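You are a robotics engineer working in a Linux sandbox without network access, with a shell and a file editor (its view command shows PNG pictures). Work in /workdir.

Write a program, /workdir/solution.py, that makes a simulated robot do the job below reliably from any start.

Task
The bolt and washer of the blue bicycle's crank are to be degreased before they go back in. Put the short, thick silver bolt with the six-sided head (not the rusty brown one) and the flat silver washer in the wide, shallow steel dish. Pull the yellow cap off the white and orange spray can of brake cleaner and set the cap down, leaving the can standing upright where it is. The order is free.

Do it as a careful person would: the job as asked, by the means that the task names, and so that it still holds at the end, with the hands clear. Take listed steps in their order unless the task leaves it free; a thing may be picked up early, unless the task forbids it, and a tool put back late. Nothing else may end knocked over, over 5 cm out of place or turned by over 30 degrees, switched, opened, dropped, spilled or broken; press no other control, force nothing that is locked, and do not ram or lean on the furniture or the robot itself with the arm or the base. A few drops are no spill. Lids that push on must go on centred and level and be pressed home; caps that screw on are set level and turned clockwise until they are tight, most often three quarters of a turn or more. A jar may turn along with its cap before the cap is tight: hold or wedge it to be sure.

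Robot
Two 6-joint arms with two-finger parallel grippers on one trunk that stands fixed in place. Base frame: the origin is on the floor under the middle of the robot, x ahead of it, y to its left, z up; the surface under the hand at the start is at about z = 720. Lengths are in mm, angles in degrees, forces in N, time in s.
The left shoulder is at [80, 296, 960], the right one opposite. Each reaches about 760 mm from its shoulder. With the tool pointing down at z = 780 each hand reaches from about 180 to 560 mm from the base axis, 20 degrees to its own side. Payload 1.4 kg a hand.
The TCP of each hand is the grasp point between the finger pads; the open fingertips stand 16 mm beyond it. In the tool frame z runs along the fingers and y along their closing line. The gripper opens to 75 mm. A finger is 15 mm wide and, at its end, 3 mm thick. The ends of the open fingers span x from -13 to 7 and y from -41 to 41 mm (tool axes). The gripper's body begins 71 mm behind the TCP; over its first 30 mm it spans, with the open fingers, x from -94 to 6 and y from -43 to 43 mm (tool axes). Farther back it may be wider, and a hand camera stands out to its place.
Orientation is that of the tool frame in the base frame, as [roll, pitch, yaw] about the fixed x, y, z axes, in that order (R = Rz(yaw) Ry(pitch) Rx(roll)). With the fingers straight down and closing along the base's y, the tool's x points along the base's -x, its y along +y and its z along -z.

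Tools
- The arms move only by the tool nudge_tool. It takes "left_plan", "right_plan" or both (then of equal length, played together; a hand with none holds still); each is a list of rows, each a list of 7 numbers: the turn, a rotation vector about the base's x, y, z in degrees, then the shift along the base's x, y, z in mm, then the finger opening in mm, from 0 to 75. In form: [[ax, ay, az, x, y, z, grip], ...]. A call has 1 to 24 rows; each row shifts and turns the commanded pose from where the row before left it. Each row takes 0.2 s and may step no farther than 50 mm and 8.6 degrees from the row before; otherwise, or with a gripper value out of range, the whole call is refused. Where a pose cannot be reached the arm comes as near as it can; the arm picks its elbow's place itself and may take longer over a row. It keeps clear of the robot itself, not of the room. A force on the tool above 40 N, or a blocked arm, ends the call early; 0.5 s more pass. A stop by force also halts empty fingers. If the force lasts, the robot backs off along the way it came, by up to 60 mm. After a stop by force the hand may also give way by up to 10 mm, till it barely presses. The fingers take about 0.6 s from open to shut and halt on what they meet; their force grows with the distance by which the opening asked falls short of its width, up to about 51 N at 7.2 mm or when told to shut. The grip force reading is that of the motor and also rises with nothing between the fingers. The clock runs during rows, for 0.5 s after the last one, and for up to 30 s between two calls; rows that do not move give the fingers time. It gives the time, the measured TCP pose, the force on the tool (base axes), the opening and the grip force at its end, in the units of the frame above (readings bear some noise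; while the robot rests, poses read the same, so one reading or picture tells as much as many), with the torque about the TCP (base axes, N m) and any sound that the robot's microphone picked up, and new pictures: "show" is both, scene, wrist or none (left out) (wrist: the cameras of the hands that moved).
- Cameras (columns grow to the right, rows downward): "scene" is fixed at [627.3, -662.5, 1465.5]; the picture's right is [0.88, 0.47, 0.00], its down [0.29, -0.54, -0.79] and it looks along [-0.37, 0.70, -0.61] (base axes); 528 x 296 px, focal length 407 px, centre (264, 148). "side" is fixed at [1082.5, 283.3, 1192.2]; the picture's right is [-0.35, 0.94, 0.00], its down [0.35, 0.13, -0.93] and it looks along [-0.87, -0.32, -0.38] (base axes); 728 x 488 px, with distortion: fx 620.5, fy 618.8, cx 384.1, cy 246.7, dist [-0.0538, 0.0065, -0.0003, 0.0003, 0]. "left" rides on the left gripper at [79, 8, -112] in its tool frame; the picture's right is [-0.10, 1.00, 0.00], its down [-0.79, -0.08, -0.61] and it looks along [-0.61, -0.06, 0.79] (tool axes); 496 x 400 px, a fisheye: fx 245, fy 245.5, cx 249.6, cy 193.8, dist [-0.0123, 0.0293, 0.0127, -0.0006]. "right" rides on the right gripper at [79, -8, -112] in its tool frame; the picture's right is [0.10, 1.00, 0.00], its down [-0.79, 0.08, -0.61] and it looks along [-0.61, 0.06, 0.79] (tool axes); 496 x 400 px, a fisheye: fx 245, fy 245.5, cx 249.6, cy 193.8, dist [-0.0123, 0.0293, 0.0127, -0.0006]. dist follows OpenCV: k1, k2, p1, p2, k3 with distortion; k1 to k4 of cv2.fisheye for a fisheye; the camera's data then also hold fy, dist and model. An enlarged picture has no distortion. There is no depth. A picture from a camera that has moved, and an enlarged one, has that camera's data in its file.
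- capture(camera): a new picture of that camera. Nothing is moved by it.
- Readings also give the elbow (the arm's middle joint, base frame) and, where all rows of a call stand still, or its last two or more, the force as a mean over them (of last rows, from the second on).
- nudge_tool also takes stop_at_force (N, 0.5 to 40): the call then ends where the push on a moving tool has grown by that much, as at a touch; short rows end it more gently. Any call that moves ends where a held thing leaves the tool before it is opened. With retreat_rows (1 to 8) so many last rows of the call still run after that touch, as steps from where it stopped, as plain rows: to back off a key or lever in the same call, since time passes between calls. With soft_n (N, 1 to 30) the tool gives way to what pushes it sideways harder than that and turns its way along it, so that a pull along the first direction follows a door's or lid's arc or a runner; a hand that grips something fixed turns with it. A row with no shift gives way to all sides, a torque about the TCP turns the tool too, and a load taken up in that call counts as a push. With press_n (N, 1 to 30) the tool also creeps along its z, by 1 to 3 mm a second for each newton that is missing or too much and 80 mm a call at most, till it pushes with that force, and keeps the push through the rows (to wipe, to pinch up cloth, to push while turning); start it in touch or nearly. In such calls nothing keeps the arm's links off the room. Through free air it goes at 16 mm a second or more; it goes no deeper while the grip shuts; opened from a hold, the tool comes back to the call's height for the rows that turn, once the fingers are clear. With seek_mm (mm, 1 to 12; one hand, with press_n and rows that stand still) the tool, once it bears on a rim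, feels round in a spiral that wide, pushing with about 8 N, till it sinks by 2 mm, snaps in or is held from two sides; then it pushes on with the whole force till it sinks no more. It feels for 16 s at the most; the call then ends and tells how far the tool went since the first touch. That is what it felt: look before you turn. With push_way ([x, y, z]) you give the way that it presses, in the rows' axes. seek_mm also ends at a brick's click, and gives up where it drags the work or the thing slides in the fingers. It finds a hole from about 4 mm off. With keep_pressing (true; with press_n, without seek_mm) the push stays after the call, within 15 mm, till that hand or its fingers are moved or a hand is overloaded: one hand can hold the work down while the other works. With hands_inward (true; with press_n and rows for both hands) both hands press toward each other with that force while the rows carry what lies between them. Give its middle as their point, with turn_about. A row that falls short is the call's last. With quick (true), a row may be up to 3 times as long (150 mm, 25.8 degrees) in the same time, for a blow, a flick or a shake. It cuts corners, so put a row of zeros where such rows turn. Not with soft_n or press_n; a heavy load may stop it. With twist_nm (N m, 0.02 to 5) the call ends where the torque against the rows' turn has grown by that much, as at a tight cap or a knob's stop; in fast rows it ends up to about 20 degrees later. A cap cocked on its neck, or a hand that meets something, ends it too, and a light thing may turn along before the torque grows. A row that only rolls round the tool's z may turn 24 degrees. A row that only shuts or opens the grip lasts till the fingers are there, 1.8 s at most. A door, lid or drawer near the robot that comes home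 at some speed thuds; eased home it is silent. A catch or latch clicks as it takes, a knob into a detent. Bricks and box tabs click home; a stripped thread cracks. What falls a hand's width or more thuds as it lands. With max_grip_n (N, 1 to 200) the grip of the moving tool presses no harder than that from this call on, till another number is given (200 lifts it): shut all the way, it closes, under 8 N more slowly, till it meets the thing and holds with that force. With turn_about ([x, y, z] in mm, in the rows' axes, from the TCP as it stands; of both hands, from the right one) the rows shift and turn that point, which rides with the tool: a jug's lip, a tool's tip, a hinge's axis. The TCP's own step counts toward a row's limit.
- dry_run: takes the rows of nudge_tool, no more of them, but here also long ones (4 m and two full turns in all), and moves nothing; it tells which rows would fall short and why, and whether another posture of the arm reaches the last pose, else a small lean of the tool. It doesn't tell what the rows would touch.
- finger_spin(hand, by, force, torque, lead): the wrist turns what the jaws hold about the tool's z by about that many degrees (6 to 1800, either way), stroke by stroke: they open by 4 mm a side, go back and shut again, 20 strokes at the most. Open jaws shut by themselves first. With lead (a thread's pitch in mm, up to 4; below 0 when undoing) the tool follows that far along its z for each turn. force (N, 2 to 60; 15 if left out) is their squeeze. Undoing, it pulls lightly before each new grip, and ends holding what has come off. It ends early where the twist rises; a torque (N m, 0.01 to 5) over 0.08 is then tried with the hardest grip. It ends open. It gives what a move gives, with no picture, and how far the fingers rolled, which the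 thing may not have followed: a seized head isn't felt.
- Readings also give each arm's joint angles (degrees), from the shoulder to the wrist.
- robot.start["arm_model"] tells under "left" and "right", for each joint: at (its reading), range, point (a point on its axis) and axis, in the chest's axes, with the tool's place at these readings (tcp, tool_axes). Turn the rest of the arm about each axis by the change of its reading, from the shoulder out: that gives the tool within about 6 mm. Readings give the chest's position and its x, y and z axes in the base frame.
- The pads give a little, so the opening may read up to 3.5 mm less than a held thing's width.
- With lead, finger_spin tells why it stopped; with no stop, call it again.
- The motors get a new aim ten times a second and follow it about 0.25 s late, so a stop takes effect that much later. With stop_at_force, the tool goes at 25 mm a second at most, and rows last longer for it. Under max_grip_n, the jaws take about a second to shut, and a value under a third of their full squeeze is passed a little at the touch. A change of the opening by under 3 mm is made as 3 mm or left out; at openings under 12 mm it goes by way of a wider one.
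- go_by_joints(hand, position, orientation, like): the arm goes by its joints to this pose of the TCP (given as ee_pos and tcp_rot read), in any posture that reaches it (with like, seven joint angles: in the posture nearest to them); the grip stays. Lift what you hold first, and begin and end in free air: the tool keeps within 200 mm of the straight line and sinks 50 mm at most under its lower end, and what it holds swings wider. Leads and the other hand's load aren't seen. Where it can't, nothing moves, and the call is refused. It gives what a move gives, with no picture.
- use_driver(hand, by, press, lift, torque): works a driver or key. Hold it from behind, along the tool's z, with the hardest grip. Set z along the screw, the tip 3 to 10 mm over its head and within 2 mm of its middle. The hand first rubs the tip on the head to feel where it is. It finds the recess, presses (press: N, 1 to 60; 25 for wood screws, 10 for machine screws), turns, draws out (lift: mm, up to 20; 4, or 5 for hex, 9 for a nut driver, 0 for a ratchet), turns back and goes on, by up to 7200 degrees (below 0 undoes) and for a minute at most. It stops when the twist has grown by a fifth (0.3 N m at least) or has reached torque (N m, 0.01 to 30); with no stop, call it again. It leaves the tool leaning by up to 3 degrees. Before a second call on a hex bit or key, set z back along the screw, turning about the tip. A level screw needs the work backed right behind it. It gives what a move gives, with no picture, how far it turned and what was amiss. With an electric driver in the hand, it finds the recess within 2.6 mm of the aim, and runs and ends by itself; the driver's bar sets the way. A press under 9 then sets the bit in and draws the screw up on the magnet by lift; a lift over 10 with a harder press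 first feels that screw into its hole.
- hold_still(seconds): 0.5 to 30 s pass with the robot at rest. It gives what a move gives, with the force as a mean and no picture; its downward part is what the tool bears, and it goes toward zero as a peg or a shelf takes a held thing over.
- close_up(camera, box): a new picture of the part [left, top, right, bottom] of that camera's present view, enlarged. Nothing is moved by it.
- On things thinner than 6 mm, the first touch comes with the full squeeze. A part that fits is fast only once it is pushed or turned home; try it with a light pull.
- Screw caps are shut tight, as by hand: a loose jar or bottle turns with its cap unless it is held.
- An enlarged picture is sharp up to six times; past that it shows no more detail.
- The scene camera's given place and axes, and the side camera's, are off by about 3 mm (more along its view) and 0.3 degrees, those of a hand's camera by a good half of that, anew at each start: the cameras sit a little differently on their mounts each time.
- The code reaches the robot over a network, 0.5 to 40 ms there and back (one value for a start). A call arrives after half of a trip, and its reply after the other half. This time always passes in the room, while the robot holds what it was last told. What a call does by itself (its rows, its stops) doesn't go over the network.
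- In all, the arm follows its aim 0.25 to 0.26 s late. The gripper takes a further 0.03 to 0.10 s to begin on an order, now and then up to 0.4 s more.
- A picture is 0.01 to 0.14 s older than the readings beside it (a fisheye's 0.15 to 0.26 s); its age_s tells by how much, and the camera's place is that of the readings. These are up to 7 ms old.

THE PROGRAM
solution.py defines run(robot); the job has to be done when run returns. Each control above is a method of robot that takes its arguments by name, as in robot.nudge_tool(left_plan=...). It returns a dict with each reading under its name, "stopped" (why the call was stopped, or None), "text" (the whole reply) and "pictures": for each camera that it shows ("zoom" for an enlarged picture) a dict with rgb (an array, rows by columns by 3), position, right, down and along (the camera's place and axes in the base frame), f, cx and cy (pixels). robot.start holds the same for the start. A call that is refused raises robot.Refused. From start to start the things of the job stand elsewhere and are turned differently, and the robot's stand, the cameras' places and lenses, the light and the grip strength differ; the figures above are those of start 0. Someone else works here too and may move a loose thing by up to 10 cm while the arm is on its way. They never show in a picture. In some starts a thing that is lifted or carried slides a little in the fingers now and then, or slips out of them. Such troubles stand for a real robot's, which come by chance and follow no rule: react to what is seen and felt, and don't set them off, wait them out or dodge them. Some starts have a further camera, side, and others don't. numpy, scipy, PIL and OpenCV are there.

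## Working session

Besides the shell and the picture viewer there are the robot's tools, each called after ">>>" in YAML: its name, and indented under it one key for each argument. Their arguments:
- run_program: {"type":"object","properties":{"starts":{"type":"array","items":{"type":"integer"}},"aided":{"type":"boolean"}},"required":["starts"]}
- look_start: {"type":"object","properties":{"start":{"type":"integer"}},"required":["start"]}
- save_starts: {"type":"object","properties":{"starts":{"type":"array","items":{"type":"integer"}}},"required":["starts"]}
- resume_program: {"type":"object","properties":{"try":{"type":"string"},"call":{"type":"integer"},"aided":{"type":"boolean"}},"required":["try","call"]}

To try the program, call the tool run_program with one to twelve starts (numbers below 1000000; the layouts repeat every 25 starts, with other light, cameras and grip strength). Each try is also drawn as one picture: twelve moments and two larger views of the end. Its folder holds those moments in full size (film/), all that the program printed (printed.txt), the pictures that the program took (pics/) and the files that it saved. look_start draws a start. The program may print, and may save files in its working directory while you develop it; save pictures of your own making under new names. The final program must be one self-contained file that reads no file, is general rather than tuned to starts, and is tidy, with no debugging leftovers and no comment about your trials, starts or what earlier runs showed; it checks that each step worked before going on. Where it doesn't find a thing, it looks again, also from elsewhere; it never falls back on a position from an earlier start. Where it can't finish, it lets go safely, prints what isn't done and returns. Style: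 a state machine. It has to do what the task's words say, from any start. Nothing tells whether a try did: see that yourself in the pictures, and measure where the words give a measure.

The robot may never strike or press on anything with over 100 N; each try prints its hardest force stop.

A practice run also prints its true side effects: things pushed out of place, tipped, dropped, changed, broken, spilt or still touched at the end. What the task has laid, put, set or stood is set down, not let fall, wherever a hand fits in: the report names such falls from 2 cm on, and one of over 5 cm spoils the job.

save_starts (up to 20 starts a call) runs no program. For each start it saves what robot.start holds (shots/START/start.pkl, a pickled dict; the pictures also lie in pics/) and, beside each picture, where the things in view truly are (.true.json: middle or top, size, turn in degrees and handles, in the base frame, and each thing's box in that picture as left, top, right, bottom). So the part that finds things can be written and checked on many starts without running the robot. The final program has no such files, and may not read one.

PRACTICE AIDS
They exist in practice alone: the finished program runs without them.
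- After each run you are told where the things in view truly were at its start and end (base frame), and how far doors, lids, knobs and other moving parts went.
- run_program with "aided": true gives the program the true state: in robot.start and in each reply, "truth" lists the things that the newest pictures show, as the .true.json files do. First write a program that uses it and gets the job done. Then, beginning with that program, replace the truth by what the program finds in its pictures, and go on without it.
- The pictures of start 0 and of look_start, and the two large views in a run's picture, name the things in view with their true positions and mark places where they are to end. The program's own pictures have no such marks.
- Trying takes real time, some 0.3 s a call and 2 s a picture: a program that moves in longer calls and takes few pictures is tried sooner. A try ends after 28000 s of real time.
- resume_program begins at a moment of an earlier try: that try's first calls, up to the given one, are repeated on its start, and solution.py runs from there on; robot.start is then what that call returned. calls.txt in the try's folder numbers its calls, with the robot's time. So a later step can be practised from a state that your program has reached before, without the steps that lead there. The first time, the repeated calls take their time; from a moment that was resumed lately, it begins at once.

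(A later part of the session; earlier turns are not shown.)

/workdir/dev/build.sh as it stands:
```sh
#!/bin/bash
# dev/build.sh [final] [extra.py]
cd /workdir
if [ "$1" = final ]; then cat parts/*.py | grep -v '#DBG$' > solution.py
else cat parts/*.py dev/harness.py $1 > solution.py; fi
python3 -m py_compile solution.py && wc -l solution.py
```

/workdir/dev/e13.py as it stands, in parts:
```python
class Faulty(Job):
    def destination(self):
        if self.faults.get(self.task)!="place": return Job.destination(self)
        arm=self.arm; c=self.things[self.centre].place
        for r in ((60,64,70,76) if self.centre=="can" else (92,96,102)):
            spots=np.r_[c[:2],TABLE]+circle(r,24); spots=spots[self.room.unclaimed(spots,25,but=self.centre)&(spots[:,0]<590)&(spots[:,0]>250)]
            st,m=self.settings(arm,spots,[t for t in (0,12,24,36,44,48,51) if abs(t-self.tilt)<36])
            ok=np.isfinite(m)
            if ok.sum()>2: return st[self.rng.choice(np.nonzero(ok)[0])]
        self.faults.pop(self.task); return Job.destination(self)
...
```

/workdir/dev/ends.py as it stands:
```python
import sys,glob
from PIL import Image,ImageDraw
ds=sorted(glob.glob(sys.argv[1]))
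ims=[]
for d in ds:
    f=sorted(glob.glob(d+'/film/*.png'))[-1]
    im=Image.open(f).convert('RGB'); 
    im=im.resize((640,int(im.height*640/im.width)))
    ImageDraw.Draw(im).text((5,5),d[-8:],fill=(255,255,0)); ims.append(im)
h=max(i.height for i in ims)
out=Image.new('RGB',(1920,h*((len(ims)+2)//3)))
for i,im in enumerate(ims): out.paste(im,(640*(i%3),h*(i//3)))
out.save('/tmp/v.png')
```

>>> run_program:
  starts: [224,225,226,227,228,229,230,231]

```text
start 224: the program ran to its end; ended at 345 s after 348 calls; force stops 0; side effects: none; picture: runs/062_start224/film.png
truly, at the start (base frame, mm): crank bolt middle [318.0, -249.0, 732.0], turned -67.0 degrees; parts dish middle [356.0, 268.0, 741.0], turned -51.0 degrees; 22 mm washer middle [347.0, 35.0, 721.0], turned 80.0 degrees; brake cleaner can middle [409.0, -80.0, 801.0], turned -53.0 degrees; lid middle [409.0, -80.0, 873.0], turned -53.0 degrees; screwdriver middle [658.0, 160.0, 728.0], turned -152.0 degrees; pliers handle middle [627.0, -214.0, 725.0], turned to 0.0 degrees (shut 0.0, open 28.0); black pliers middle [625.0, -225.0, 725.0], turned 10.0 degrees; pliers handle middle [618.0, -270.0, 726.0], turned to 0.0 degrees (shut 0.0, open 28.0); 13 mm spanner middle [591.0, -340.0, 723.0], turned -177.0 degrees; red pliers middle [623.0, -292.0, 726.0], turned 2.0 degrees
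truly, at the end (base frame, mm): crank bolt middle [395.0, 265.0, 746.0], turned -8.0 degrees; parts dish middle [356.0, 268.0, 741.0], turned -51.0 degrees; 22 mm washer middle [341.0, 268.0, 735.0], turned 55.0 degrees; brake cleaner can middle [409.0, -80.0, 801.0], turned -52.0 degrees; open tin middle [280.0, -540.0, 757.0], turned -90.0 degrees; lid middle [400.0, -198.0, 743.0], turned -119.0 degrees; pedal middle [363.0, -691.0, 730.0], turned -10.0 degrees; 13 mm spanner middle [591.0, -340.0, 723.0], turned -177.0 degrees; pedal platform middle [360.0, -704.0, 730.0], turned to 0.0 degrees (shut 0.0, open 360.0); red pliers middle [623.0, -292.0, 726.0], turned 2.0 degrees; grease brush middle [338.0, 748.0, 726.0], turned -6.0 degrees; pliers handle middle [618.0, -270.0, 726.0], turned to 0.0 degrees (shut 0.0, open 28.0)
truly, parts that move: pliers handle turns from 0 (shut) to 28 (open) degrees: 0 at the start, 0 to 0 on the way, 0 at the end; pliers handle turns from 0 (shut) to 28 (open) degrees: 0 at the start, 0 to 0 on the way, 0 at the end; pedal platform turns from 0 (shut) to 360 (open) degrees: 0 at the start, 0 to 0 on the way, 0 at the end; pliers handle turns from 0 (shut) to 28 (open) degrees: 0 at the start, 0 to 0 on the way, 0 at the end
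peak MB 326 calls 348, robot time 345, real 1018, cpu 130

start 225: the program ran to its end; ended at 336 s after 320 calls; force stops 0; side effects: none; picture: runs/062_start225/film.png
truly, at the start (base frame, mm): crank bolt middle [431.0, -80.0, 732.0], turned -37.0 degrees; parts dish middle [476.0, 260.0, 741.0], turned -91.0 degrees; 22 mm washer middle [327.0, 11.0, 721.0], turned -163.0 degrees; brake cleaner can middle [448.0, 107.0, 801.0], turned -168.0 degrees; lid middle [448.0, 107.0, 873.0], turned -168.0 degrees; open tin middle [330.0, -490.0, 757.0], turned -90.0 degrees; pedal middle [413.0, -641.0, 730.0], turned -10.0 degrees; pedal platform middle [410.0, -654.0, 730.0], turned to 0.0 degrees (shut 0.0, open 360.0)
truly, at the end (base frame, mm): crank bolt middle [496.0, 258.0, 746.0], turned 5.0 degrees; parts dish middle [476.0, 260.0, 741.0], turned -91.0 degrees; 22 mm washer middle [459.0, 259.0, 735.0], turned -126.0 degrees; brake cleaner can middle [448.0, 108.0, 801.0], turned -168.0 degrees; open tin middle [330.0, -490.0, 757.0], turned -90.0 degrees; lid middle [364.0, 158.0, 743.0], turned -105.0 degrees; pedal middle [413.0, -641.0, 730.0], turned -10.0 degrees; pedal platform middle [410.0, -654.0, 730.0], turned to 0.0 degrees (shut 0.0, open 360.0); 13 mm spanner middle [641.0, -290.0, 723.0], turned -177.0 degrees
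truly, parts that move: pedal platform turns from 0 (shut) to 360 (open) degrees: 0 at the start, 0 to 0 on the way, 0 at the end; pliers handle turns from 0 (shut) to 28 (open) degrees: 0 at the start, 0 to 0 on the way, 0 at the end; pliers handle turns from 0 (shut) to 28 (open) degrees: 0 at the start, 0 to 0 on the way, 0 at the end; pliers handle turns from 0 (shut) to 28 (open) degrees: 0 at the start, 0 to 0 on the way, 0 at the end
peak MB 321 calls 320, robot time 336, real 1153, cpu 171

start 226: the program ran to its end; ended at 322 s after 313 calls; force stops 0; side effects: none; picture: runs/062_start226/film.png
truly, at the start (base frame, mm): crank bolt middle [336.0, -286.0, 732.0], turned -34.0 degrees; parts dish middle [479.0, 221.0, 741.0], turned 99.0 degrees; 22 mm washer middle [296.0, 190.0, 721.0], turned -43.0 degrees; brake cleaner can middle [489.0, -81.0, 801.0], turned -46.0 degrees; lid middle [489.0, -81.0, 873.0], turned -46.0 degrees
truly, at the end (base frame, mm): crank bolt middle [504.0, 221.0, 746.0], turned 20.0 degrees; parts dish middle [479.0, 221.0, 741.0], turned 99.0 degrees; 22 mm washer middle [465.0, 221.0, 735.0], turned -13.0 degrees; brake cleaner can middle [489.0, -82.0, 801.0], turned -45.0 degrees; open tin middle [280.0, -540.0, 757.0], turned -90.0 degrees; lid middle [463.0, -197.0, 743.0], turned -125.0 degrees; pedal middle [363.0, -691.0, 730.0], turned -10.0 degrees; 13 mm spanner middle [591.0, -340.0, 723.0], turned -177.0 degrees; pedal platform middle [360.0, -704.0, 730.0], turned to 0.0 degrees (shut 0.0, open 360.0); red pliers middle [623.0, -292.0, 726.0], turned 2.0 degrees; pliers handle middle [618.0, -270.0, 726.0], turned to 0.0 degrees (shut 0.0, open 28.0)
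truly, parts that move: pliers handle turns from 0 (shut) to 28 (open) degrees: 0 at the start, 0 to 0 on the way, 0 at the end; pliers handle turns from 0 (shut) to 28 (open) degrees: 0 at the start, 0 to 0 on the way, 0 at the end; pedal platform turns from 0 (shut) to 360 (open) degrees: 0 at the start, 0 to 0 on the way, 0 at the end; pliers handle turns from 0 (shut) to 28 (open) degrees: 0 at the start, 0 to 0 on the way, 0 at the end
peak MB 315 calls 313, robot time 322, real 1147, cpu 167

start 227: the program ran to its end; ended at 402 s after 399 calls; force stops 0; side effects: none; picture: runs/062_start227/film.png
truly, at the start (base frame, mm): crank bolt middle [359.0, -163.0, 732.0], turned -7.0 degrees; parts dish middle [378.0, 261.0, 741.0], turned -8.0 degrees; 22 mm washer middle [415.0, 37.0, 721.0], turned 6.0 degrees; brake cleaner can middle [416.0, -100.0, 801.0], turned 93.0 degrees; lid middle [416.0, -100.0, 873.0], turned 93.0 degrees; screwdriver middle [658.0, 160.0, 728.0], turned -152.0 degrees; pliers handle middle [627.0, -214.0, 725.0], turned to 0.0 degrees (shut 0.0, open 28.0); black pliers middle [625.0, -225.0, 725.0], turned 10.0 degrees; pliers handle middle [618.0, -270.0, 726.0], turned to 0.0 degrees (shut 0.0, open 28.0); 13 mm spanner middle [591.0, -340.0, 723.0], turned -177.0 degrees; red pliers middle [623.0, -292.0, 726.0], turned 2.0 degrees
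truly, at the end (base frame, mm): crank bolt middle [414.0, 261.0, 746.0], turned -38.0 degrees; parts dish middle [378.0, 261.0, 741.0], turned -8.0 degrees; 22 mm washer middle [365.0, 260.0, 735.0], turned 52.0 degrees; brake cleaner can middle [417.0, -100.0, 801.0], turned 93.0 degrees; open tin middle [280.0, -540.0, 757.0], turned -90.0 degrees; lid middle [323.0, -115.0, 743.0], turned 64.0 degrees; pedal middle [363.0, -691.0, 730.0], turned -10.0 degrees; 13 mm spanner middle [591.0, -340.0, 723.0], turned -177.0 degrees; pedal platform middle [360.0, -704.0, 730.0], turned to 0.0 degrees (shut 0.0, open 360.0); red pliers middle [623.0, -292.0, 726.0], turned 2.0 degrees; grease brush middle [338.0, 748.0, 726.0], turned -6.0 degrees; pliers handle middle [618.0, -270.0, 726.0], turned to 0.0 degrees (shut 0.0, open 28.0)
truly, parts that move: pliers handle turns from 0 (shut) to 28 (open) degrees: 0 at the start, 0 to 0 on the way, 0 at the end; pliers handle turns from 0 (shut) to 28 (open) degrees: 0 at the start, 0 to 0 on the way, 0 at the end; pedal platform turns from 0 (shut) to 360 (open) degrees: 0 at the start, 0 to 0 on the way, 0 at the end; pliers handle turns from 0 (shut) to 28 (open) degrees: 0 at the start, 0 to 0 on the way, 0 at the end
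approach: the bolt is not where it was
peak MB 363 calls 399, robot time 402, real 1381, cpu 251

start 228: the program ran to its end; ended at 329 s after 323 calls; force stops 0; side effects: none; picture: runs/062_start228/film.png
truly, at the start (base frame, mm): crank bolt middle [489.0, -175.0, 732.0], turned 123.0 degrees; parts dish middle [436.0, 224.0, 741.0], turned 122.0 degrees; 22 mm washer middle [288.0, 2.0, 721.0], turned 147.0 degrees; brake cleaner can middle [486.0, 63.0, 801.0], turned 3.0 degrees; lid middle [486.0, 63.0, 873.0], turned 3.0 degrees; open tin middle [280.0, -540.0, 757.0], turned -90.0 degrees; pedal middle [363.0, -691.0, 730.0], turned -10.0 degrees; pedal platform middle [360.0, -704.0, 730.0], turned to 0.0 degrees (shut 0.0, open 360.0); screwdriver middle [658.0, 160.0, 728.0], turned -152.0 degrees; 13 mm spanner middle [591.0, -340.0, 723.0], turned -177.0 degrees
truly, at the end (base frame, mm): crank bolt middle [469.0, 223.0, 746.0], turned 170.0 degrees; parts dish middle [436.0, 224.0, 741.0], turned 122.0 degrees; 22 mm washer middle [425.0, 222.0, 735.0], turned 167.0 degrees; brake cleaner can middle [488.0, 64.0, 801.0], turned 4.0 degrees; open tin middle [280.0, -540.0, 757.0], turned -90.0 degrees; pedal middle [363.0, -691.0, 730.0], turned -10.0 degrees; 13 mm spanner middle [591.0, -340.0, 723.0], turned -177.0 degrees; pedal platform middle [360.0, -704.0, 730.0], turned to 0.0 degrees (shut 0.0, open 360.0); lid middle [390.0, 75.0, 743.0], turned 56.0 degrees; red pliers middle [623.0, -292.0, 726.0], turned 2.0 degrees; grease brush middle [338.0, 748.0, 726.0], turned -6.0 degrees; pliers handle middle [618.0, -270.0, 726.0], turned to 0.0 degrees (shut 0.0, open 28.0)
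truly, parts that move: pedal platform turns from 0 (shut) to 360 (open) degrees: 0 at the start, 0 to 0 on the way, 0 at the end; pliers handle turns from 0 (shut) to 28 (open) degrees: 0 at the start, 0 to 0 on the way, 0 at the end; pliers handle turns from 0 (shut) to 28 (open) degrees: 0 at the start, 0 to 0 on the way, 0 at the end; pliers handle turns from 0 (shut) to 28 (open) degrees: 0 at the start, 0 to 0 on the way, 0 at the end
peak MB 327 calls 323, robot time 329, real 1144, cpu 165

start 229: the program ran to its end; ended at 322 s after 321 calls; force stops 0; side effects: none; picture: runs/062_start229/film.png
truly, at the start (base frame, mm): crank bolt middle [379.0, -169.0, 732.0], turned 58.0 degrees; parts dish middle [465.0, 194.0, 741.0], turned -90.0 degrees; 22 mm washer middle [309.0, 74.0, 721.0], turned 132.0 degrees; brake cleaner can middle [523.0, 36.0, 801.0], turned -4.0 degrees; lid middle [523.0, 36.0, 873.0], turned -4.0 degrees; screwdriver middle [658.0, 160.0, 728.0], turned -152.0 degrees; pliers handle middle [627.0, -214.0, 725.0], turned to 0.0 degrees (shut 0.0, open 28.0); black pliers middle [625.0, -225.0, 725.0], turned 10.0 degrees; pliers handle middle [618.0, -270.0, 726.0], turned to 0.0 degrees (shut 0.0, open 28.0); 13 mm spanner middle [591.0, -340.0, 723.0], turned -177.0 degrees; red pliers middle [623.0, -292.0, 726.0], turned 2.0 degrees
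truly, at the end (base frame, mm): crank bolt middle [479.0, 194.0, 746.0], turned 93.0 degrees; parts dish middle [465.0, 194.0, 741.0], turned -90.0 degrees; 22 mm washer middle [450.0, 194.0, 735.0], turned 166.0 degrees; brake cleaner can middle [524.0, 36.0, 801.0], turned -5.0 degrees; open tin middle [280.0, -540.0, 757.0], turned -90.0 degrees; pedal middle [363.0, -691.0, 730.0], turned -10.0 degrees; 13 mm spanner middle [591.0, -340.0, 723.0], turned -177.0 degrees; pedal platform middle [360.0, -704.0, 730.0], turned to 0.0 degrees (shut 0.0, open 360.0); red pliers middle [623.0, -292.0, 726.0], turned 2.0 degrees; pliers handle middle [618.0, -270.0, 726.0], turned to 0.0 degrees (shut 0.0, open 28.0); grease brush middle [338.0, 748.0, 726.0], turned -6.0 degrees
truly, parts that move: pliers handle turns from 0 (shut) to 28 (open) degrees: 0 at the start, 0 to 0 on the way, 0 at the end; pliers handle turns from 0 (shut) to 28 (open) degrees: 0 at the start, 0 to 0 on the way, 0 at the end; pedal platform turns from 0 (shut) to 360 (open) degrees: 0 at the start, 0 to 0 on the way, 0 at the end; pliers handle turns from 0 (shut) to 28 (open) degrees: 0 at the start, 0 to 0 on the way, 0 at the end
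peak MB 327 calls 321, robot time 322, real 1145, cpu 174

start 230: the program ran to its end; ended at 344 s after 337 calls; force stops 0; side effects: none; picture: runs/062_start230/film.png
truly, at the start (base frame, mm): crank bolt middle [458.0, -184.0, 732.0], turned -148.0 degrees; parts dish middle [482.0, 191.0, 741.0], turned -72.0 degrees; 22 mm washer middle [579.0, 36.0, 721.0], turned 146.0 degrees; brake cleaner can middle [674.0, -36.0, 801.0], turned -158.0 degrees; open tin middle [380.0, -590.0, 757.0], turned -90.0 degrees; lid middle [674.0, -36.0, 873.0], turned -158.0 degrees; pedal middle [463.0, -741.0, 730.0], turned -10.0 degrees; pedal platform middle [460.0, -754.0, 730.0], turned to 0.0 degrees (shut 0.0, open 360.0)
truly, at the end (base frame, mm): crank bolt middle [477.0, 179.0, 746.0], turned 171.0 degrees; parts dish middle [482.0, 191.0, 741.0], turned -72.0 degrees; 22 mm washer middle [504.0, 189.0, 735.0], turned 167.0 degrees; brake cleaner can middle [674.0, -36.0, 801.0], turned -158.0 degrees; open tin middle [380.0, -590.0, 757.0], turned -90.0 degrees; grease brush middle [438.0, 698.0, 726.0], turned -6.0 degrees; pedal middle [463.0, -741.0, 730.0], turned -10.0 degrees
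truly, parts that move: pedal platform turns from 0 (shut) to 360 (open) degrees: 0 at the start, 0 to 0 on the way, 0 at the end; pliers handle turns from 0 (shut) to 28 (open) degrees: 0 at the start, 0 to 0 on the way, 0 at the end; pliers handle turns from 0 (shut) to 28 (open) degrees: 0 at the start, 0 to 0 on the way, 0 at the end; pliers handle turns from 0 (shut) to 28 (open) degrees: 0 at the start, 0 to 0 on the way, 0 at the end
peak MB 337 calls 337, robot time 344, real 1191, cpu 180

start 231: the program ran to its end; ended at 408 s after 404 calls; force stops 0; side effects: none; picture: runs/062_start231/film.png
truly, at the start (base frame, mm): crank bolt middle [393.0, -171.0, 732.0], turned 53.0 degrees; parts dish middle [535.0, 141.0, 741.0], turned 65.0 degrees; 22 mm washer middle [371.0, 121.0, 721.0], turned 101.0 degrees; brake cleaner can middle [477.0, -28.0, 801.0], turned -98.0 degrees; lid middle [477.0, -28.0, 873.0], turned -98.0 degrees; open tin middle [380.0, -540.0, 757.0], turned -90.0 degrees; pedal middle [463.0, -691.0, 730.0], turned -10.0 degrees; pedal platform middle [460.0, -704.0, 730.0], turned to 0.0 degrees (shut 0.0, open 360.0)
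truly, at the end (base frame, mm): crank bolt middle [563.0, 153.0, 742.0], turned -45.0 degrees; parts dish middle [535.0, 141.0, 741.0], turned 65.0 degrees; 22 mm washer middle [517.0, 142.0, 735.0], turned 99.0 degrees; brake cleaner can middle [478.0, -27.0, 801.0], turned -98.0 degrees; open tin middle [380.0, -540.0, 757.0], turned -90.0 degrees; pedal middle [463.0, -691.0, 730.0], turned -10.0 degrees; pedal platform middle [460.0, -704.0, 730.0], turned to 0.0 degrees (shut 0.0, open 360.0); lid middle [404.0, 42.0, 743.0], turned -42.0 degrees
truly, parts that move: pedal platform turns from 0 (shut) to 360 (open) degrees: 0 at the start, 0 to 0 on the way, 0 at the end; pliers handle turns from 0 (shut) to 28 (open) degrees: 0 at the start, 0 to 0 on the way, 0 at the end; pliers handle turns from 0 (shut) to 28 (open) degrees: 0 at the start, 0 to 0 on the way, 0 at the end; pliers handle turns from 0 (shut) to 28 (open) degrees: 0 at the start, 0 to 0 on the way, 0 at the end
approach: the bolt is not where it was
peak MB 361 calls 404, robot time 408, real 1389, cpu 257
```

```bash
cd /workdir && python3 dev/ends.py 'runs/062_*'; for r in 061_start218 062_start227 062_start231; do grep -h "seek bolt\|STATE plan_shove" runs/$r/trace.txt | cut -c1-150; echo; done
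```

```text
[82 39] seek bolt <[441.2 -41.4 735.5] fit 0.61> 17 True
[232 182] seek bolt <[463.7   7.3 735.5] fit 0.68> 17 True

[80 39] seek bolt <[ 362.  -163.   735.5] fit 0.59> 14 True
[236 176] seek bolt <[ 399.8 -197.2  735.5] fit 0.68> 17 True

[87 41] seek bolt <[ 394.9 -175.1  735.5] fit 0.60> 16 True
[240 174] seek bolt <[ 376.1 -259.9  729.3][-0.48 -0.82 -0.31] fit 0.65> 17 True
```

View /tmp/v.png

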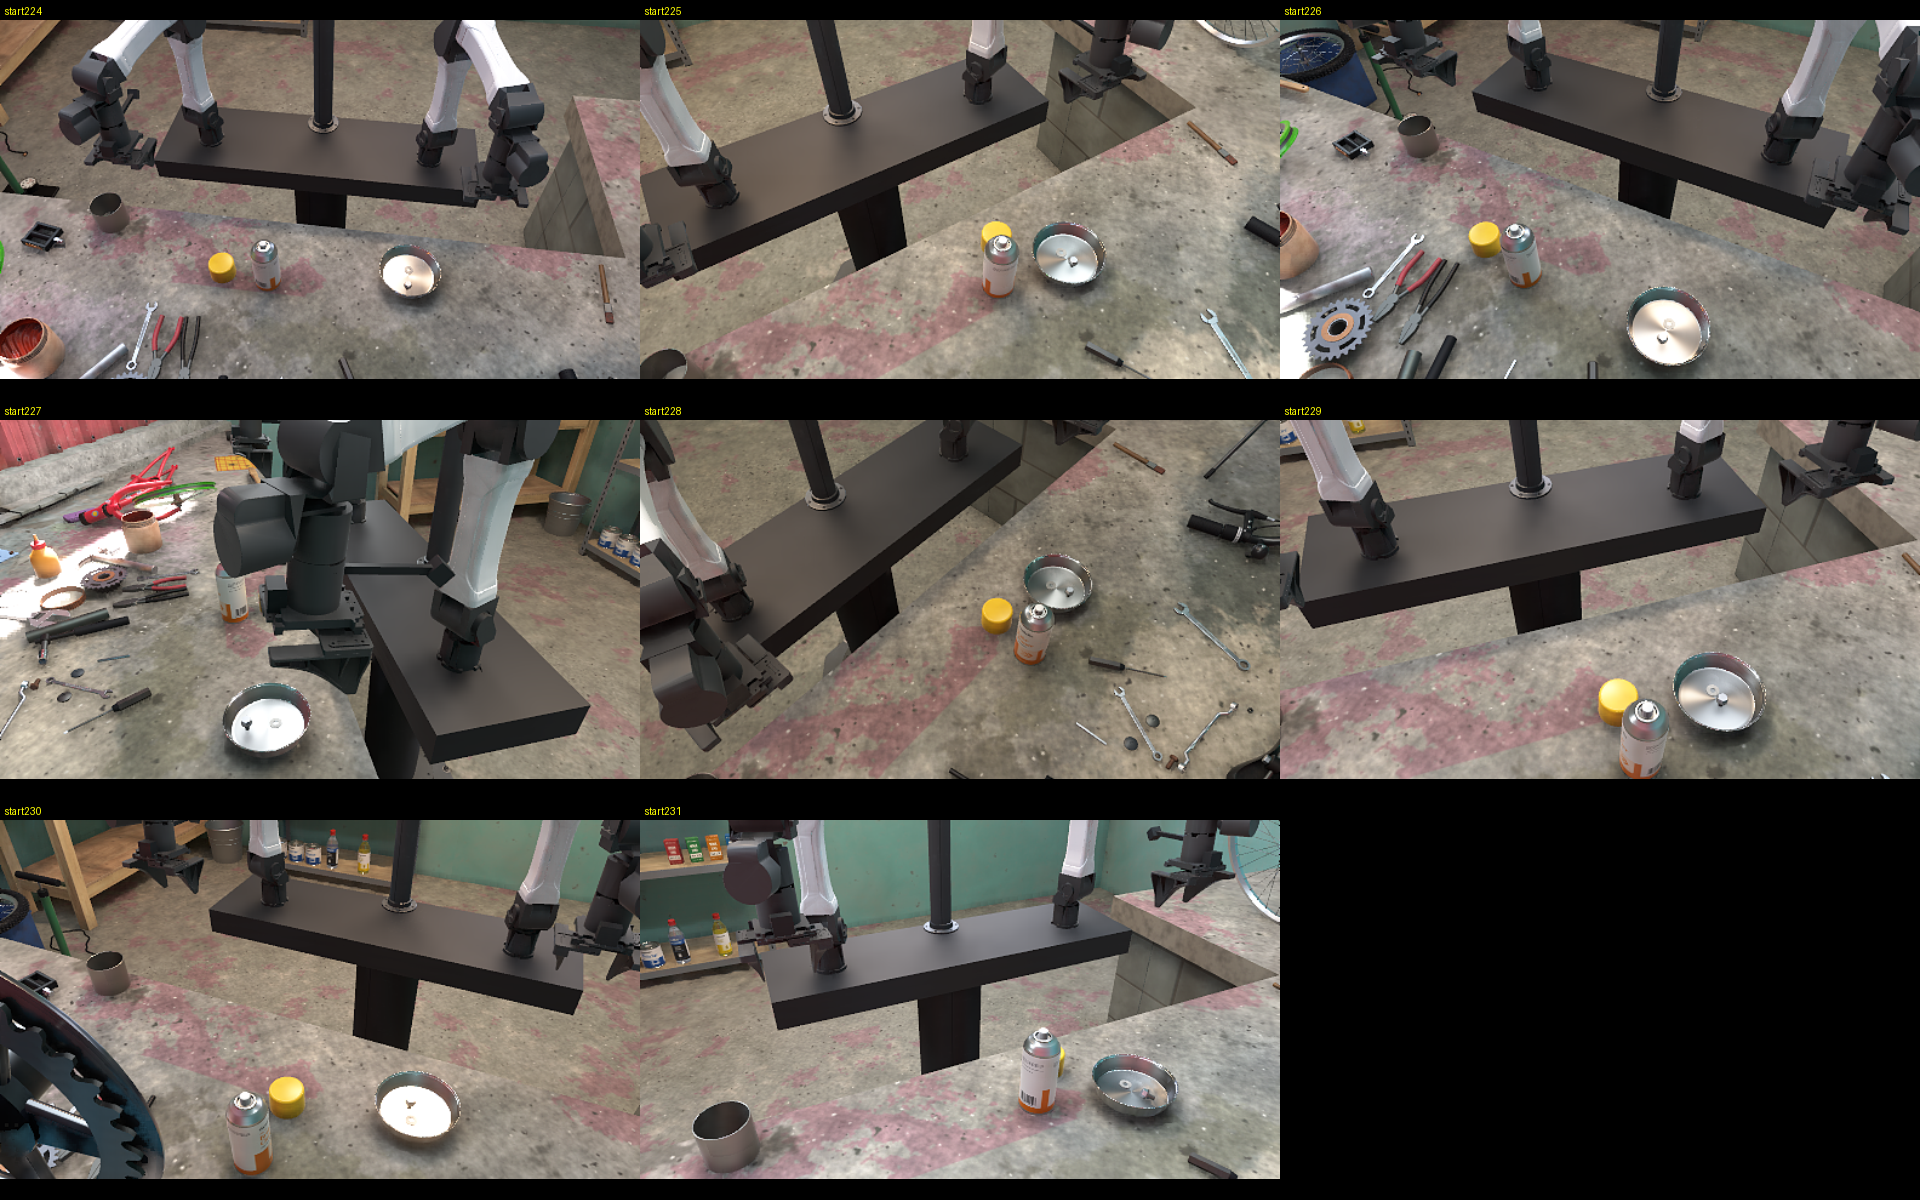

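>>> run_program:
  starts: [232,233,234,235,236,237,238,239]

```text
start 232: the program ran to its end; ended at 330 s after 324 calls; force stops 0; side effects: none; picture: runs/063_start232/film.png
truly, at the start (base frame, mm): crank bolt middle [559.0, -217.0, 732.0], turned 20.0 degrees; parts dish middle [471.0, 198.0, 741.0], turned 155.0 degrees; 22 mm washer middle [389.0, 15.0, 721.0], turned 23.0 degrees; brake cleaner can middle [666.0, -16.0, 801.0], turned 120.0 degrees; open tin middle [380.0, -540.0, 757.0], turned -90.0 degrees; pedal middle [463.0, -691.0, 730.0], turned -10.0 degrees; lid middle [666.0, -16.0, 873.0], turned 120.0 degrees; pedal platform middle [460.0, -704.0, 730.0], turned to 0.0 degrees (shut 0.0, open 360.0)
truly, at the end (base frame, mm): crank bolt middle [475.0, 206.0, 743.0], turned 134.0 degrees; parts dish middle [471.0, 198.0, 741.0], turned 155.0 degrees; 22 mm washer middle [455.0, 199.0, 735.0], turned 46.0 degrees; brake cleaner can middle [666.0, -17.0, 801.0], turned 121.0 degrees; open tin middle [380.0, -540.0, 757.0], turned -90.0 degrees; pedal middle [463.0, -691.0, 730.0], turned -10.0 degrees; pedal platform middle [460.0, -704.0, 730.0], turned to 0.0 degrees (shut 0.0, open 360.0)
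truly, parts that move: pedal platform turns from 0 (shut) to 360 (open) degrees: 0 at the start, 0 to 0 on the way, 0 at the end; pliers handle turns from 0 (shut) to 28 (open) degrees: 0 at the start, 0 to 0 on the way, 0 at the end; pliers handle turns from 0 (shut) to 28 (open) degrees: 0 at the start, 0 to 0 on the way, 0 at the end; pliers handle turns from 0 (shut) to 28 (open) degrees: 0 at the start, 0 to 0 on the way, 0 at the end
peak MB 334 calls 324, robot time 330, real 1096, cpu 160

start 233: the program ran to its end; ended at 319 s after 311 calls; force stops 0; side effects: none; picture: runs/063_start233/film.png
truly, at the start (base frame, mm): crank bolt middle [581.0, -46.0, 732.0], turned 147.0 degrees; parts dish middle [529.0, 179.0, 741.0], turned 96.0 degrees; 22 mm washer middle [404.0, 141.0, 721.0], turned -25.0 degrees; brake cleaner can middle [451.0, -9.0, 801.0], turned 36.0 degrees; lid middle [451.0, -9.0, 873.0], turned 36.0 degrees
truly, at the end (base frame, mm): crank bolt middle [563.0, 180.0, 746.0], turned -168.0 degrees; parts dish middle [529.0, 179.0, 741.0], turned 96.0 degrees; 22 mm washer middle [516.0, 177.0, 735.0], turned -75.0 degrees; brake cleaner can middle [452.0, -9.0, 801.0], turned 37.0 degrees; open tin middle [380.0, -490.0, 757.0], turned -90.0 degrees; pedal middle [463.0, -641.0, 730.0], turned -10.0 degrees; pedal platform middle [460.0, -654.0, 730.0], turned to 0.0 degrees (shut 0.0, open 360.0); lid middle [505.0, -120.0, 743.0], turned -35.0 degrees
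truly, parts that move: pliers handle turns from 0 (shut) to 28 (open) degrees: 0 at the start, 0 to 0 on the way, 0 at the end; pliers handle turns from 0 (shut) to 28 (open) degrees: 0 at the start, 0 to 0 on the way, 0 at the end; pedal platform turns from 0 (shut) to 360 (open) degrees: 0 at the start, 0 to 0 on the way, 0 at the end; pliers handle turns from 0 (shut) to 28 (open) degrees: 0 at the start, 0 to 0 on the way, 0 at the end
peak MB 324 calls 311, robot time 319, real 1130, cpu 176

start 234: the program ran to its end; ended at 331 s after 324 calls; force stops 0; side effects: none; picture: runs/063_start234/film.png
truly, at the start (base frame, mm): crank bolt middle [362.0, -147.0, 732.0], turned -168.0 degrees; parts dish middle [405.0, 339.0, 741.0], turned -62.0 degrees; 22 mm washer middle [241.0, 158.0, 721.0], turned -88.0 degrees; brake cleaner can middle [419.0, -14.0, 801.0], turned -137.0 degrees; lid middle [419.0, -14.0, 873.0], turned -137.0 degrees; open tin middle [280.0, -490.0, 757.0], turned -90.0 degrees; pedal middle [363.0, -641.0, 730.0], turned -10.0 degrees; pedal platform middle [360.0, -654.0, 730.0], turned to 0.0 degrees (shut 0.0, open 360.0); 13 mm spanner middle [591.0, -290.0, 723.0], turned -177.0 degrees; screwdriver middle [658.0, 211.0, 728.0], turned -152.0 degrees
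truly, at the end (base frame, mm): crank bolt middle [418.0, 338.0, 746.0], turned -102.0 degrees; parts dish middle [405.0, 339.0, 741.0], turned -62.0 degrees; 22 mm washer middle [382.0, 337.0, 735.0], turned 6.0 degrees; brake cleaner can middle [419.0, -14.0, 801.0], turned -137.0 degrees; open tin middle [280.0, -490.0, 757.0], turned -90.0 degrees; pedal middle [363.0, -641.0, 730.0], turned -10.0 degrees; pedal platform middle [360.0, -654.0, 730.0], turned to 0.0 degrees (shut 0.0, open 360.0); lid middle [340.0, -78.0, 743.0], turned 172.0 degrees; 13 mm spanner middle [591.0, -290.0, 723.0], turned -177.0 degrees
truly, parts that move: pedal platform turns from 0 (shut) to 360 (open) degrees: 0 at the start, 0 to 0 on the way, 0 at the end; pliers handle turns from 0 (shut) to 28 (open) degrees: 0 at the start, 0 to 0 on the way, 0 at the end; pliers handle turns from 0 (shut) to 28 (open) degrees: 0 at the start, 0 to 0 on the way, 0 at the end; twist shifter turns from 0 (shut) to 100 (open) degrees: 0 at the start, 0 to 0 on the way, 0 at the end; pliers handle turns from 0 (shut) to 28 (open) degrees: 0 at the start, 0 to 0 on the way, 0 at the end
peak MB 322 calls 324, robot time 331, real 1064, cpu 145

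start 235: the program ran to its end; ended at 424 s after 386 calls; force stops 0; side effects: none; picture: runs/063_start235/film.png
truly, at the start (base frame, mm): crank bolt middle [560.0, -112.0, 732.0], turned 152.0 degrees; parts dish middle [512.0, 266.0, 741.0], turned -111.0 degrees; 22 mm washer middle [435.0, 70.0, 721.0], turned -154.0 degrees; brake cleaner can middle [479.0, -102.0, 801.0], turned 86.0 degrees; lid middle [479.0, -102.0, 873.0], turned 86.0 degrees; open tin middle [330.0, -490.0, 757.0], turned -90.0 degrees
truly, at the end (base frame, mm): crank bolt middle [527.0, 267.0, 746.0], turned -138.0 degrees; parts dish middle [512.0, 266.0, 741.0], turned -111.0 degrees; 22 mm washer middle [493.0, 266.0, 735.0], turned -126.0 degrees; brake cleaner can middle [478.0, -103.0, 801.0], turned 86.0 degrees; open tin middle [330.0, -490.0, 757.0], turned -90.0 degrees; lid middle [449.0, -218.0, 743.0], turned 6.0 degrees; pedal middle [413.0, -641.0, 730.0], turned -10.0 degrees; pedal platform middle [410.0, -654.0, 730.0], turned to 0.0 degrees (shut 0.0, open 360.0); 13 mm spanner middle [641.0, -290.0, 723.0], turned -177.0 degrees
truly, parts that move: pedal platform turns from 0 (shut) to 360 (open) degrees: 0 at the start, 0 to 0 on the way, 0 at the end; pliers handle turns from 0 (shut) to 28 (open) degrees: 0 at the start, 0 to 0 on the way, 0 at the end; pliers handle turns from 0 (shut) to 28 (open) degrees: 0 at the start, 0 to 0 on the way, 0 at the end; pliers handle turns from 0 (shut) to 28 (open) degrees: 0 at the start, 0 to 0 on the way, 0 at the end; sliding jaw slides from 0 (shut) to 30 (open) mm: 24 at the start, 24 to 24 on the way, 24 at the end
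peak MB 324 calls 386, robot time 424, real 1346, cpu 228

start 236: the program ran to its end; ended at 337 s after 322 calls; force stops 0; side effects: none; picture: runs/063_start236/film.png
truly, at the start (base frame, mm): crank bolt middle [421.0, -242.0, 732.0], turned -158.0 degrees; parts dish middle [526.0, 300.0, 741.0], turned 74.0 degrees; 22 mm washer middle [470.0, 162.0, 721.0], turned 14.0 degrees; brake cleaner can middle [557.0, -55.0, 801.0], turned -164.0 degrees; lid middle [557.0, -55.0, 873.0], turned -164.0 degrees
truly, at the end (base frame, mm): crank bolt middle [572.0, 294.0, 745.0], turned -81.0 degrees; parts dish middle [526.0, 300.0, 741.0], turned 74.0 degrees; 22 mm washer middle [511.0, 300.0, 735.0], turned 32.0 degrees; brake cleaner can middle [557.0, -55.0, 801.0], turned -164.0 degrees; open tin middle [330.0, -490.0, 757.0], turned -90.0 degrees; pedal middle [413.0, -641.0, 730.0], turned -10.0 degrees; pedal platform middle [410.0, -654.0, 730.0], turned to 0.0 degrees (shut 0.0, open 360.0); lid middle [500.0, -138.0, 743.0], turned 132.0 degrees; 13 mm spanner middle [641.0, -290.0, 723.0], turned -177.0 degrees
truly, parts that move: pedal platform turns from 0 (shut) to 360 (open) degrees: 0 at the start, 0 to 0 on the way, 0 at the end; pliers handle turns from 0 (shut) to 28 (open) degrees: 0 at the start, 0 to 0 on the way, 0 at the end; pliers handle turns from 0 (shut) to 28 (open) degrees: 0 at the start, 0 to 0 on the way, 0 at the end; pliers handle turns from 0 (shut) to 28 (open) degrees: 0 at the start, 0 to 0 on the way, 0 at the end
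peak MB 323 calls 322, robot time 337, real 1114, cpu 160

start 237: the program ran to its end; ended at 420 s after 380 calls; force stops 0; side effects: none; picture: runs/063_start237/film.png
truly, at the start (base frame, mm): crank bolt middle [536.0, -292.0, 732.0], turned -145.0 degrees; parts dish middle [440.0, 258.0, 741.0], turned 148.0 degrees; 22 mm washer middle [396.0, 20.0, 721.0], turned 57.0 degrees; brake cleaner can middle [614.0, 28.0, 801.0], turned -120.0 degrees; open tin middle [330.0, -540.0, 757.0], turned -90.0 degrees; lid middle [614.0, 28.0, 873.0], turned -120.0 degrees; pedal middle [413.0, -691.0, 730.0], turned -10.0 degrees; pedal platform middle [410.0, -704.0, 730.0], turned to 0.0 degrees (shut 0.0, open 360.0)
truly, at the end (base frame, mm): crank bolt middle [476.0, 259.0, 746.0], turned -59.0 degrees; parts dish middle [440.0, 258.0, 741.0], turned 148.0 degrees; 22 mm washer middle [429.0, 257.0, 735.0], turned 113.0 degrees; brake cleaner can middle [615.0, 27.0, 801.0], turned -120.0 degrees; open tin middle [330.0, -540.0, 757.0], turned -90.0 degrees; pedal middle [413.0, -691.0, 730.0], turned -10.0 degrees; pedal platform middle [410.0, -704.0, 730.0], turned to 0.0 degrees (shut 0.0, open 360.0); 13 mm spanner middle [641.0, -340.0, 723.0], turned -177.0 degrees; grease brush middle [388.0, 748.0, 726.0], turned -6.0 degrees
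truly, parts that move: pedal platform turns from 0 (shut) to 360 (open) degrees: 0 at the start, 0 to 0 on the way, 0 at the end; pliers handle turns from 0 (shut) to 28 (open) degrees: 0 at the start, 0 to 0 on the way, 0 at the end; pliers handle turns from 0 (shut) to 28 (open) degrees: 0 at the start, 0 to 0 on the way, 0 at the end; pliers handle turns from 0 (shut) to 28 (open) degrees: 0 at the start, 0 to 0 on the way, 0 at the end; twist shifter turns from 0 (shut) to 100 (open) degrees: 0 at the start, 0 to 0 on the way, 0 at the end
peak MB 322 calls 380, robot time 420, real 1292, cpu 191

start 238: the program ran to its end; ended at 330 s after 320 calls; force stops 0; side effects: none; picture: runs/063_start238/film.png
truly, at the start (base frame, mm): crank bolt middle [483.0, -62.0, 732.0], turned 60.0 degrees; parts dish middle [430.0, 242.0, 741.0], turned -174.0 degrees; 22 mm washer middle [437.0, 67.0, 721.0], turned 108.0 degrees; brake cleaner can middle [592.0, -17.0, 801.0], turned 79.0 degrees; open tin middle [330.0, -490.0, 757.0], turned -90.0 degrees; lid middle [592.0, -17.0, 873.0], turned 79.0 degrees; pedal middle [413.0, -641.0, 730.0], turned -10.0 degrees; pedal platform middle [410.0, -654.0, 730.0], turned to 0.0 degrees (shut 0.0, open 360.0)
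truly, at the end (base frame, mm): crank bolt middle [442.0, 244.0, 746.0], turned 93.0 degrees; parts dish middle [430.0, 242.0, 741.0], turned -175.0 degrees; 22 mm washer middle [415.0, 242.0, 735.0], turned 110.0 degrees; brake cleaner can middle [593.0, -17.0, 801.0], turned 79.0 degrees; open tin middle [330.0, -490.0, 757.0], turned -90.0 degrees; pedal middle [413.0, -641.0, 730.0], turned -10.0 degrees; pedal platform middle [410.0, -654.0, 730.0], turned to 0.0 degrees (shut 0.0, open 360.0); 13 mm spanner middle [641.0, -290.0, 723.0], turned -177.0 degrees; lid middle [542.0, -117.0, 743.0], turned 26.0 degrees
truly, parts that move: pedal platform turns from 0 (shut) to 360 (open) degrees: 0 at the start, 0 to 0 on the way, 0 at the end; pliers handle turns from 0 (shut) to 28 (open) degrees: 0 at the start, 0 to 0 on the way, 0 at the end; pliers handle turns from 0 (shut) to 28 (open) degrees: 0 at the start, 0 to 0 on the way, 0 at the end; pliers handle turns from 0 (shut) to 28 (open) degrees: 0 at the start, 0 to 0 on the way, 0 at the end; sliding jaw slides from 0 (shut) to 30 (open) mm: 24 at the start, 24 to 24 on the way, 24 at the end
peak MB 323 calls 320, robot time 330, real 1177, cpu 177

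start 239: the program ran to its end; ended at 331 s after 318 calls; force stops 0; side effects: none; picture: runs/063_start239/film.png
truly, at the start (base frame, mm): crank bolt middle [406.0, -145.0, 732.0], turned 89.0 degrees; parts dish middle [333.0, 293.0, 741.0], turned -57.0 degrees; 22 mm washer middle [298.0, 117.0, 721.0], turned 121.0 degrees; brake cleaner can middle [487.0, -12.0, 801.0], turned 77.0 degrees; open tin middle [280.0, -490.0, 757.0], turned -90.0 degrees; lid middle [487.0, -12.0, 873.0], turned 77.0 degrees; pedal middle [363.0, -641.0, 730.0], turned -10.0 degrees; pedal platform middle [360.0, -654.0, 730.0], turned to 0.0 degrees (shut 0.0, open 360.0); screwdriver middle [658.0, 211.0, 728.0], turned -152.0 degrees; 13 mm spanner middle [591.0, -290.0, 723.0], turned -177.0 degrees
truly, at the end (base frame, mm): crank bolt middle [363.0, 292.0, 746.0], turned 138.0 degrees; parts dish middle [333.0, 293.0, 741.0], turned -57.0 degrees; 22 mm washer middle [322.0, 292.0, 735.0], turned 178.0 degrees; brake cleaner can middle [487.0, -12.0, 801.0], turned 78.0 degrees; open tin middle [280.0, -490.0, 757.0], turned -90.0 degrees; pedal middle [363.0, -641.0, 730.0], turned -10.0 degrees; pedal platform middle [360.0, -654.0, 730.0], turned to 0.0 degrees (shut 0.0, open 360.0); 13 mm spanner middle [591.0, -290.0, 723.0], turned -177.0 degrees; lid middle [484.0, -118.0, 743.0], turned 29.0 degrees; red pliers middle [623.0, -242.0, 726.0], turned 2.0 degrees
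truly, parts that move: pedal platform turns from 0 (shut) to 360 (open) degrees: 0 at the start, 0 to 0 on the way, 0 at the end; pliers handle turns from 0 (shut) to 28 (open) degrees: 0 at the start, 0 to 0 on the way, 0 at the end; pliers handle turns from 0 (shut) to 28 (open) degrees: 0 at the start, 0 to 0 on the way, 0 at the end; pliers handle turns from 0 (shut) to 28 (open) degrees: 0 at the start, 0 to 0 on the way, 0 at the end
peak MB 324 calls 318, robot time 330, real 1045, cpu 142
```

```bash
cd /workdir && python3 dev/ends.py 'runs/063_*'; cat dev/e8.py; sed -i 's|            st,m=self.settings(arm,spots,|            if not len(spots): continue\n            st,m=self.settings(arm,spots,|' dev/e13.py
```

```text
class Faulty(Job):
    def slip(self):
        arm=self.arm; print("INJECTED slip of",self.task,"at",arm.stance.round())
        self.faults.pop(self.task)
        arm.grip=float(arm.width+4 if self.task=="cap" else arm.width+9); arm.play(arm.still(2))
        for a in self.rig.arms: a.press(0.0)
        arm.grip=0.0; arm.play(arm.still(3)); raise Trouble("slip")
    def lift_cap(self):
        if self.faults.get("cap")=="lift": self.slip()
        return Job.lift_cap(self)
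    def carry(self):
        f=self.faults.get(self.task)
        if f=="carry":
            self.watch(self.arm); route=self.room.route(self.arm,shifted(self.destination(),up=45)); self.arm.move(route[:max(1,int(len(route)*self.rng.uniform(.3,.9)))])
        if f: self.slip()
        return Job.carry(self)
def MAIN(robot):
    J=Faulty(robot); J.rng=np.random.default_rng(int(abs(robot.start["left_ee_pos"][0])*10))
    J.faults={"cap":"lift","bolt":J.rng.choice(["lift","carry"]),"washer":J.rng.choice(["lift","carry","",""])}
    J.run()
```

View /tmp/v.png

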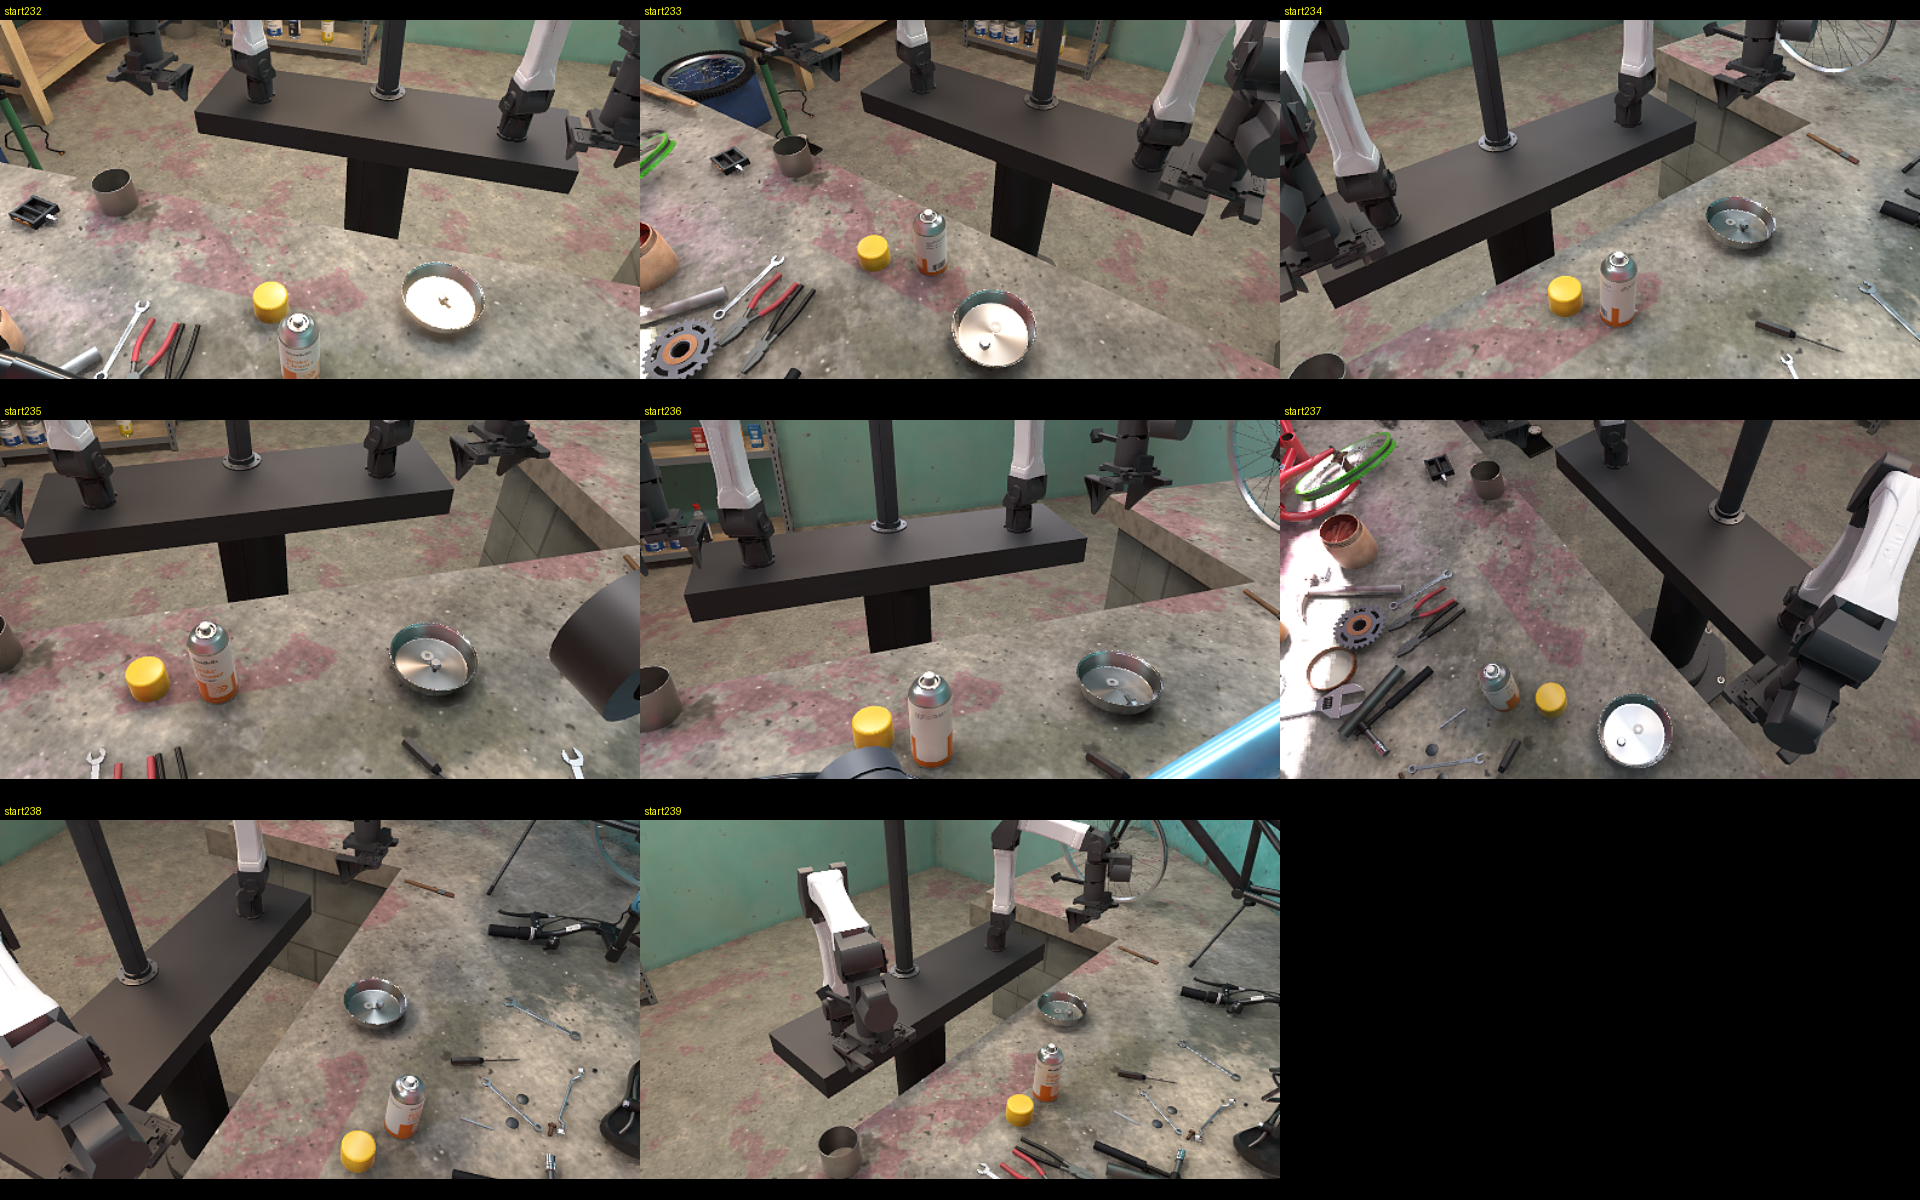

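```bash
cd /workdir && rm -rf dev/parts_v2 && cp -r parts dev/parts_v2 && dev/build.sh final && cp solution.py dev/final_v2.py && dev/build.sh dev/e8.py
```

```text
1888 solution.py
1985 solution.py
```

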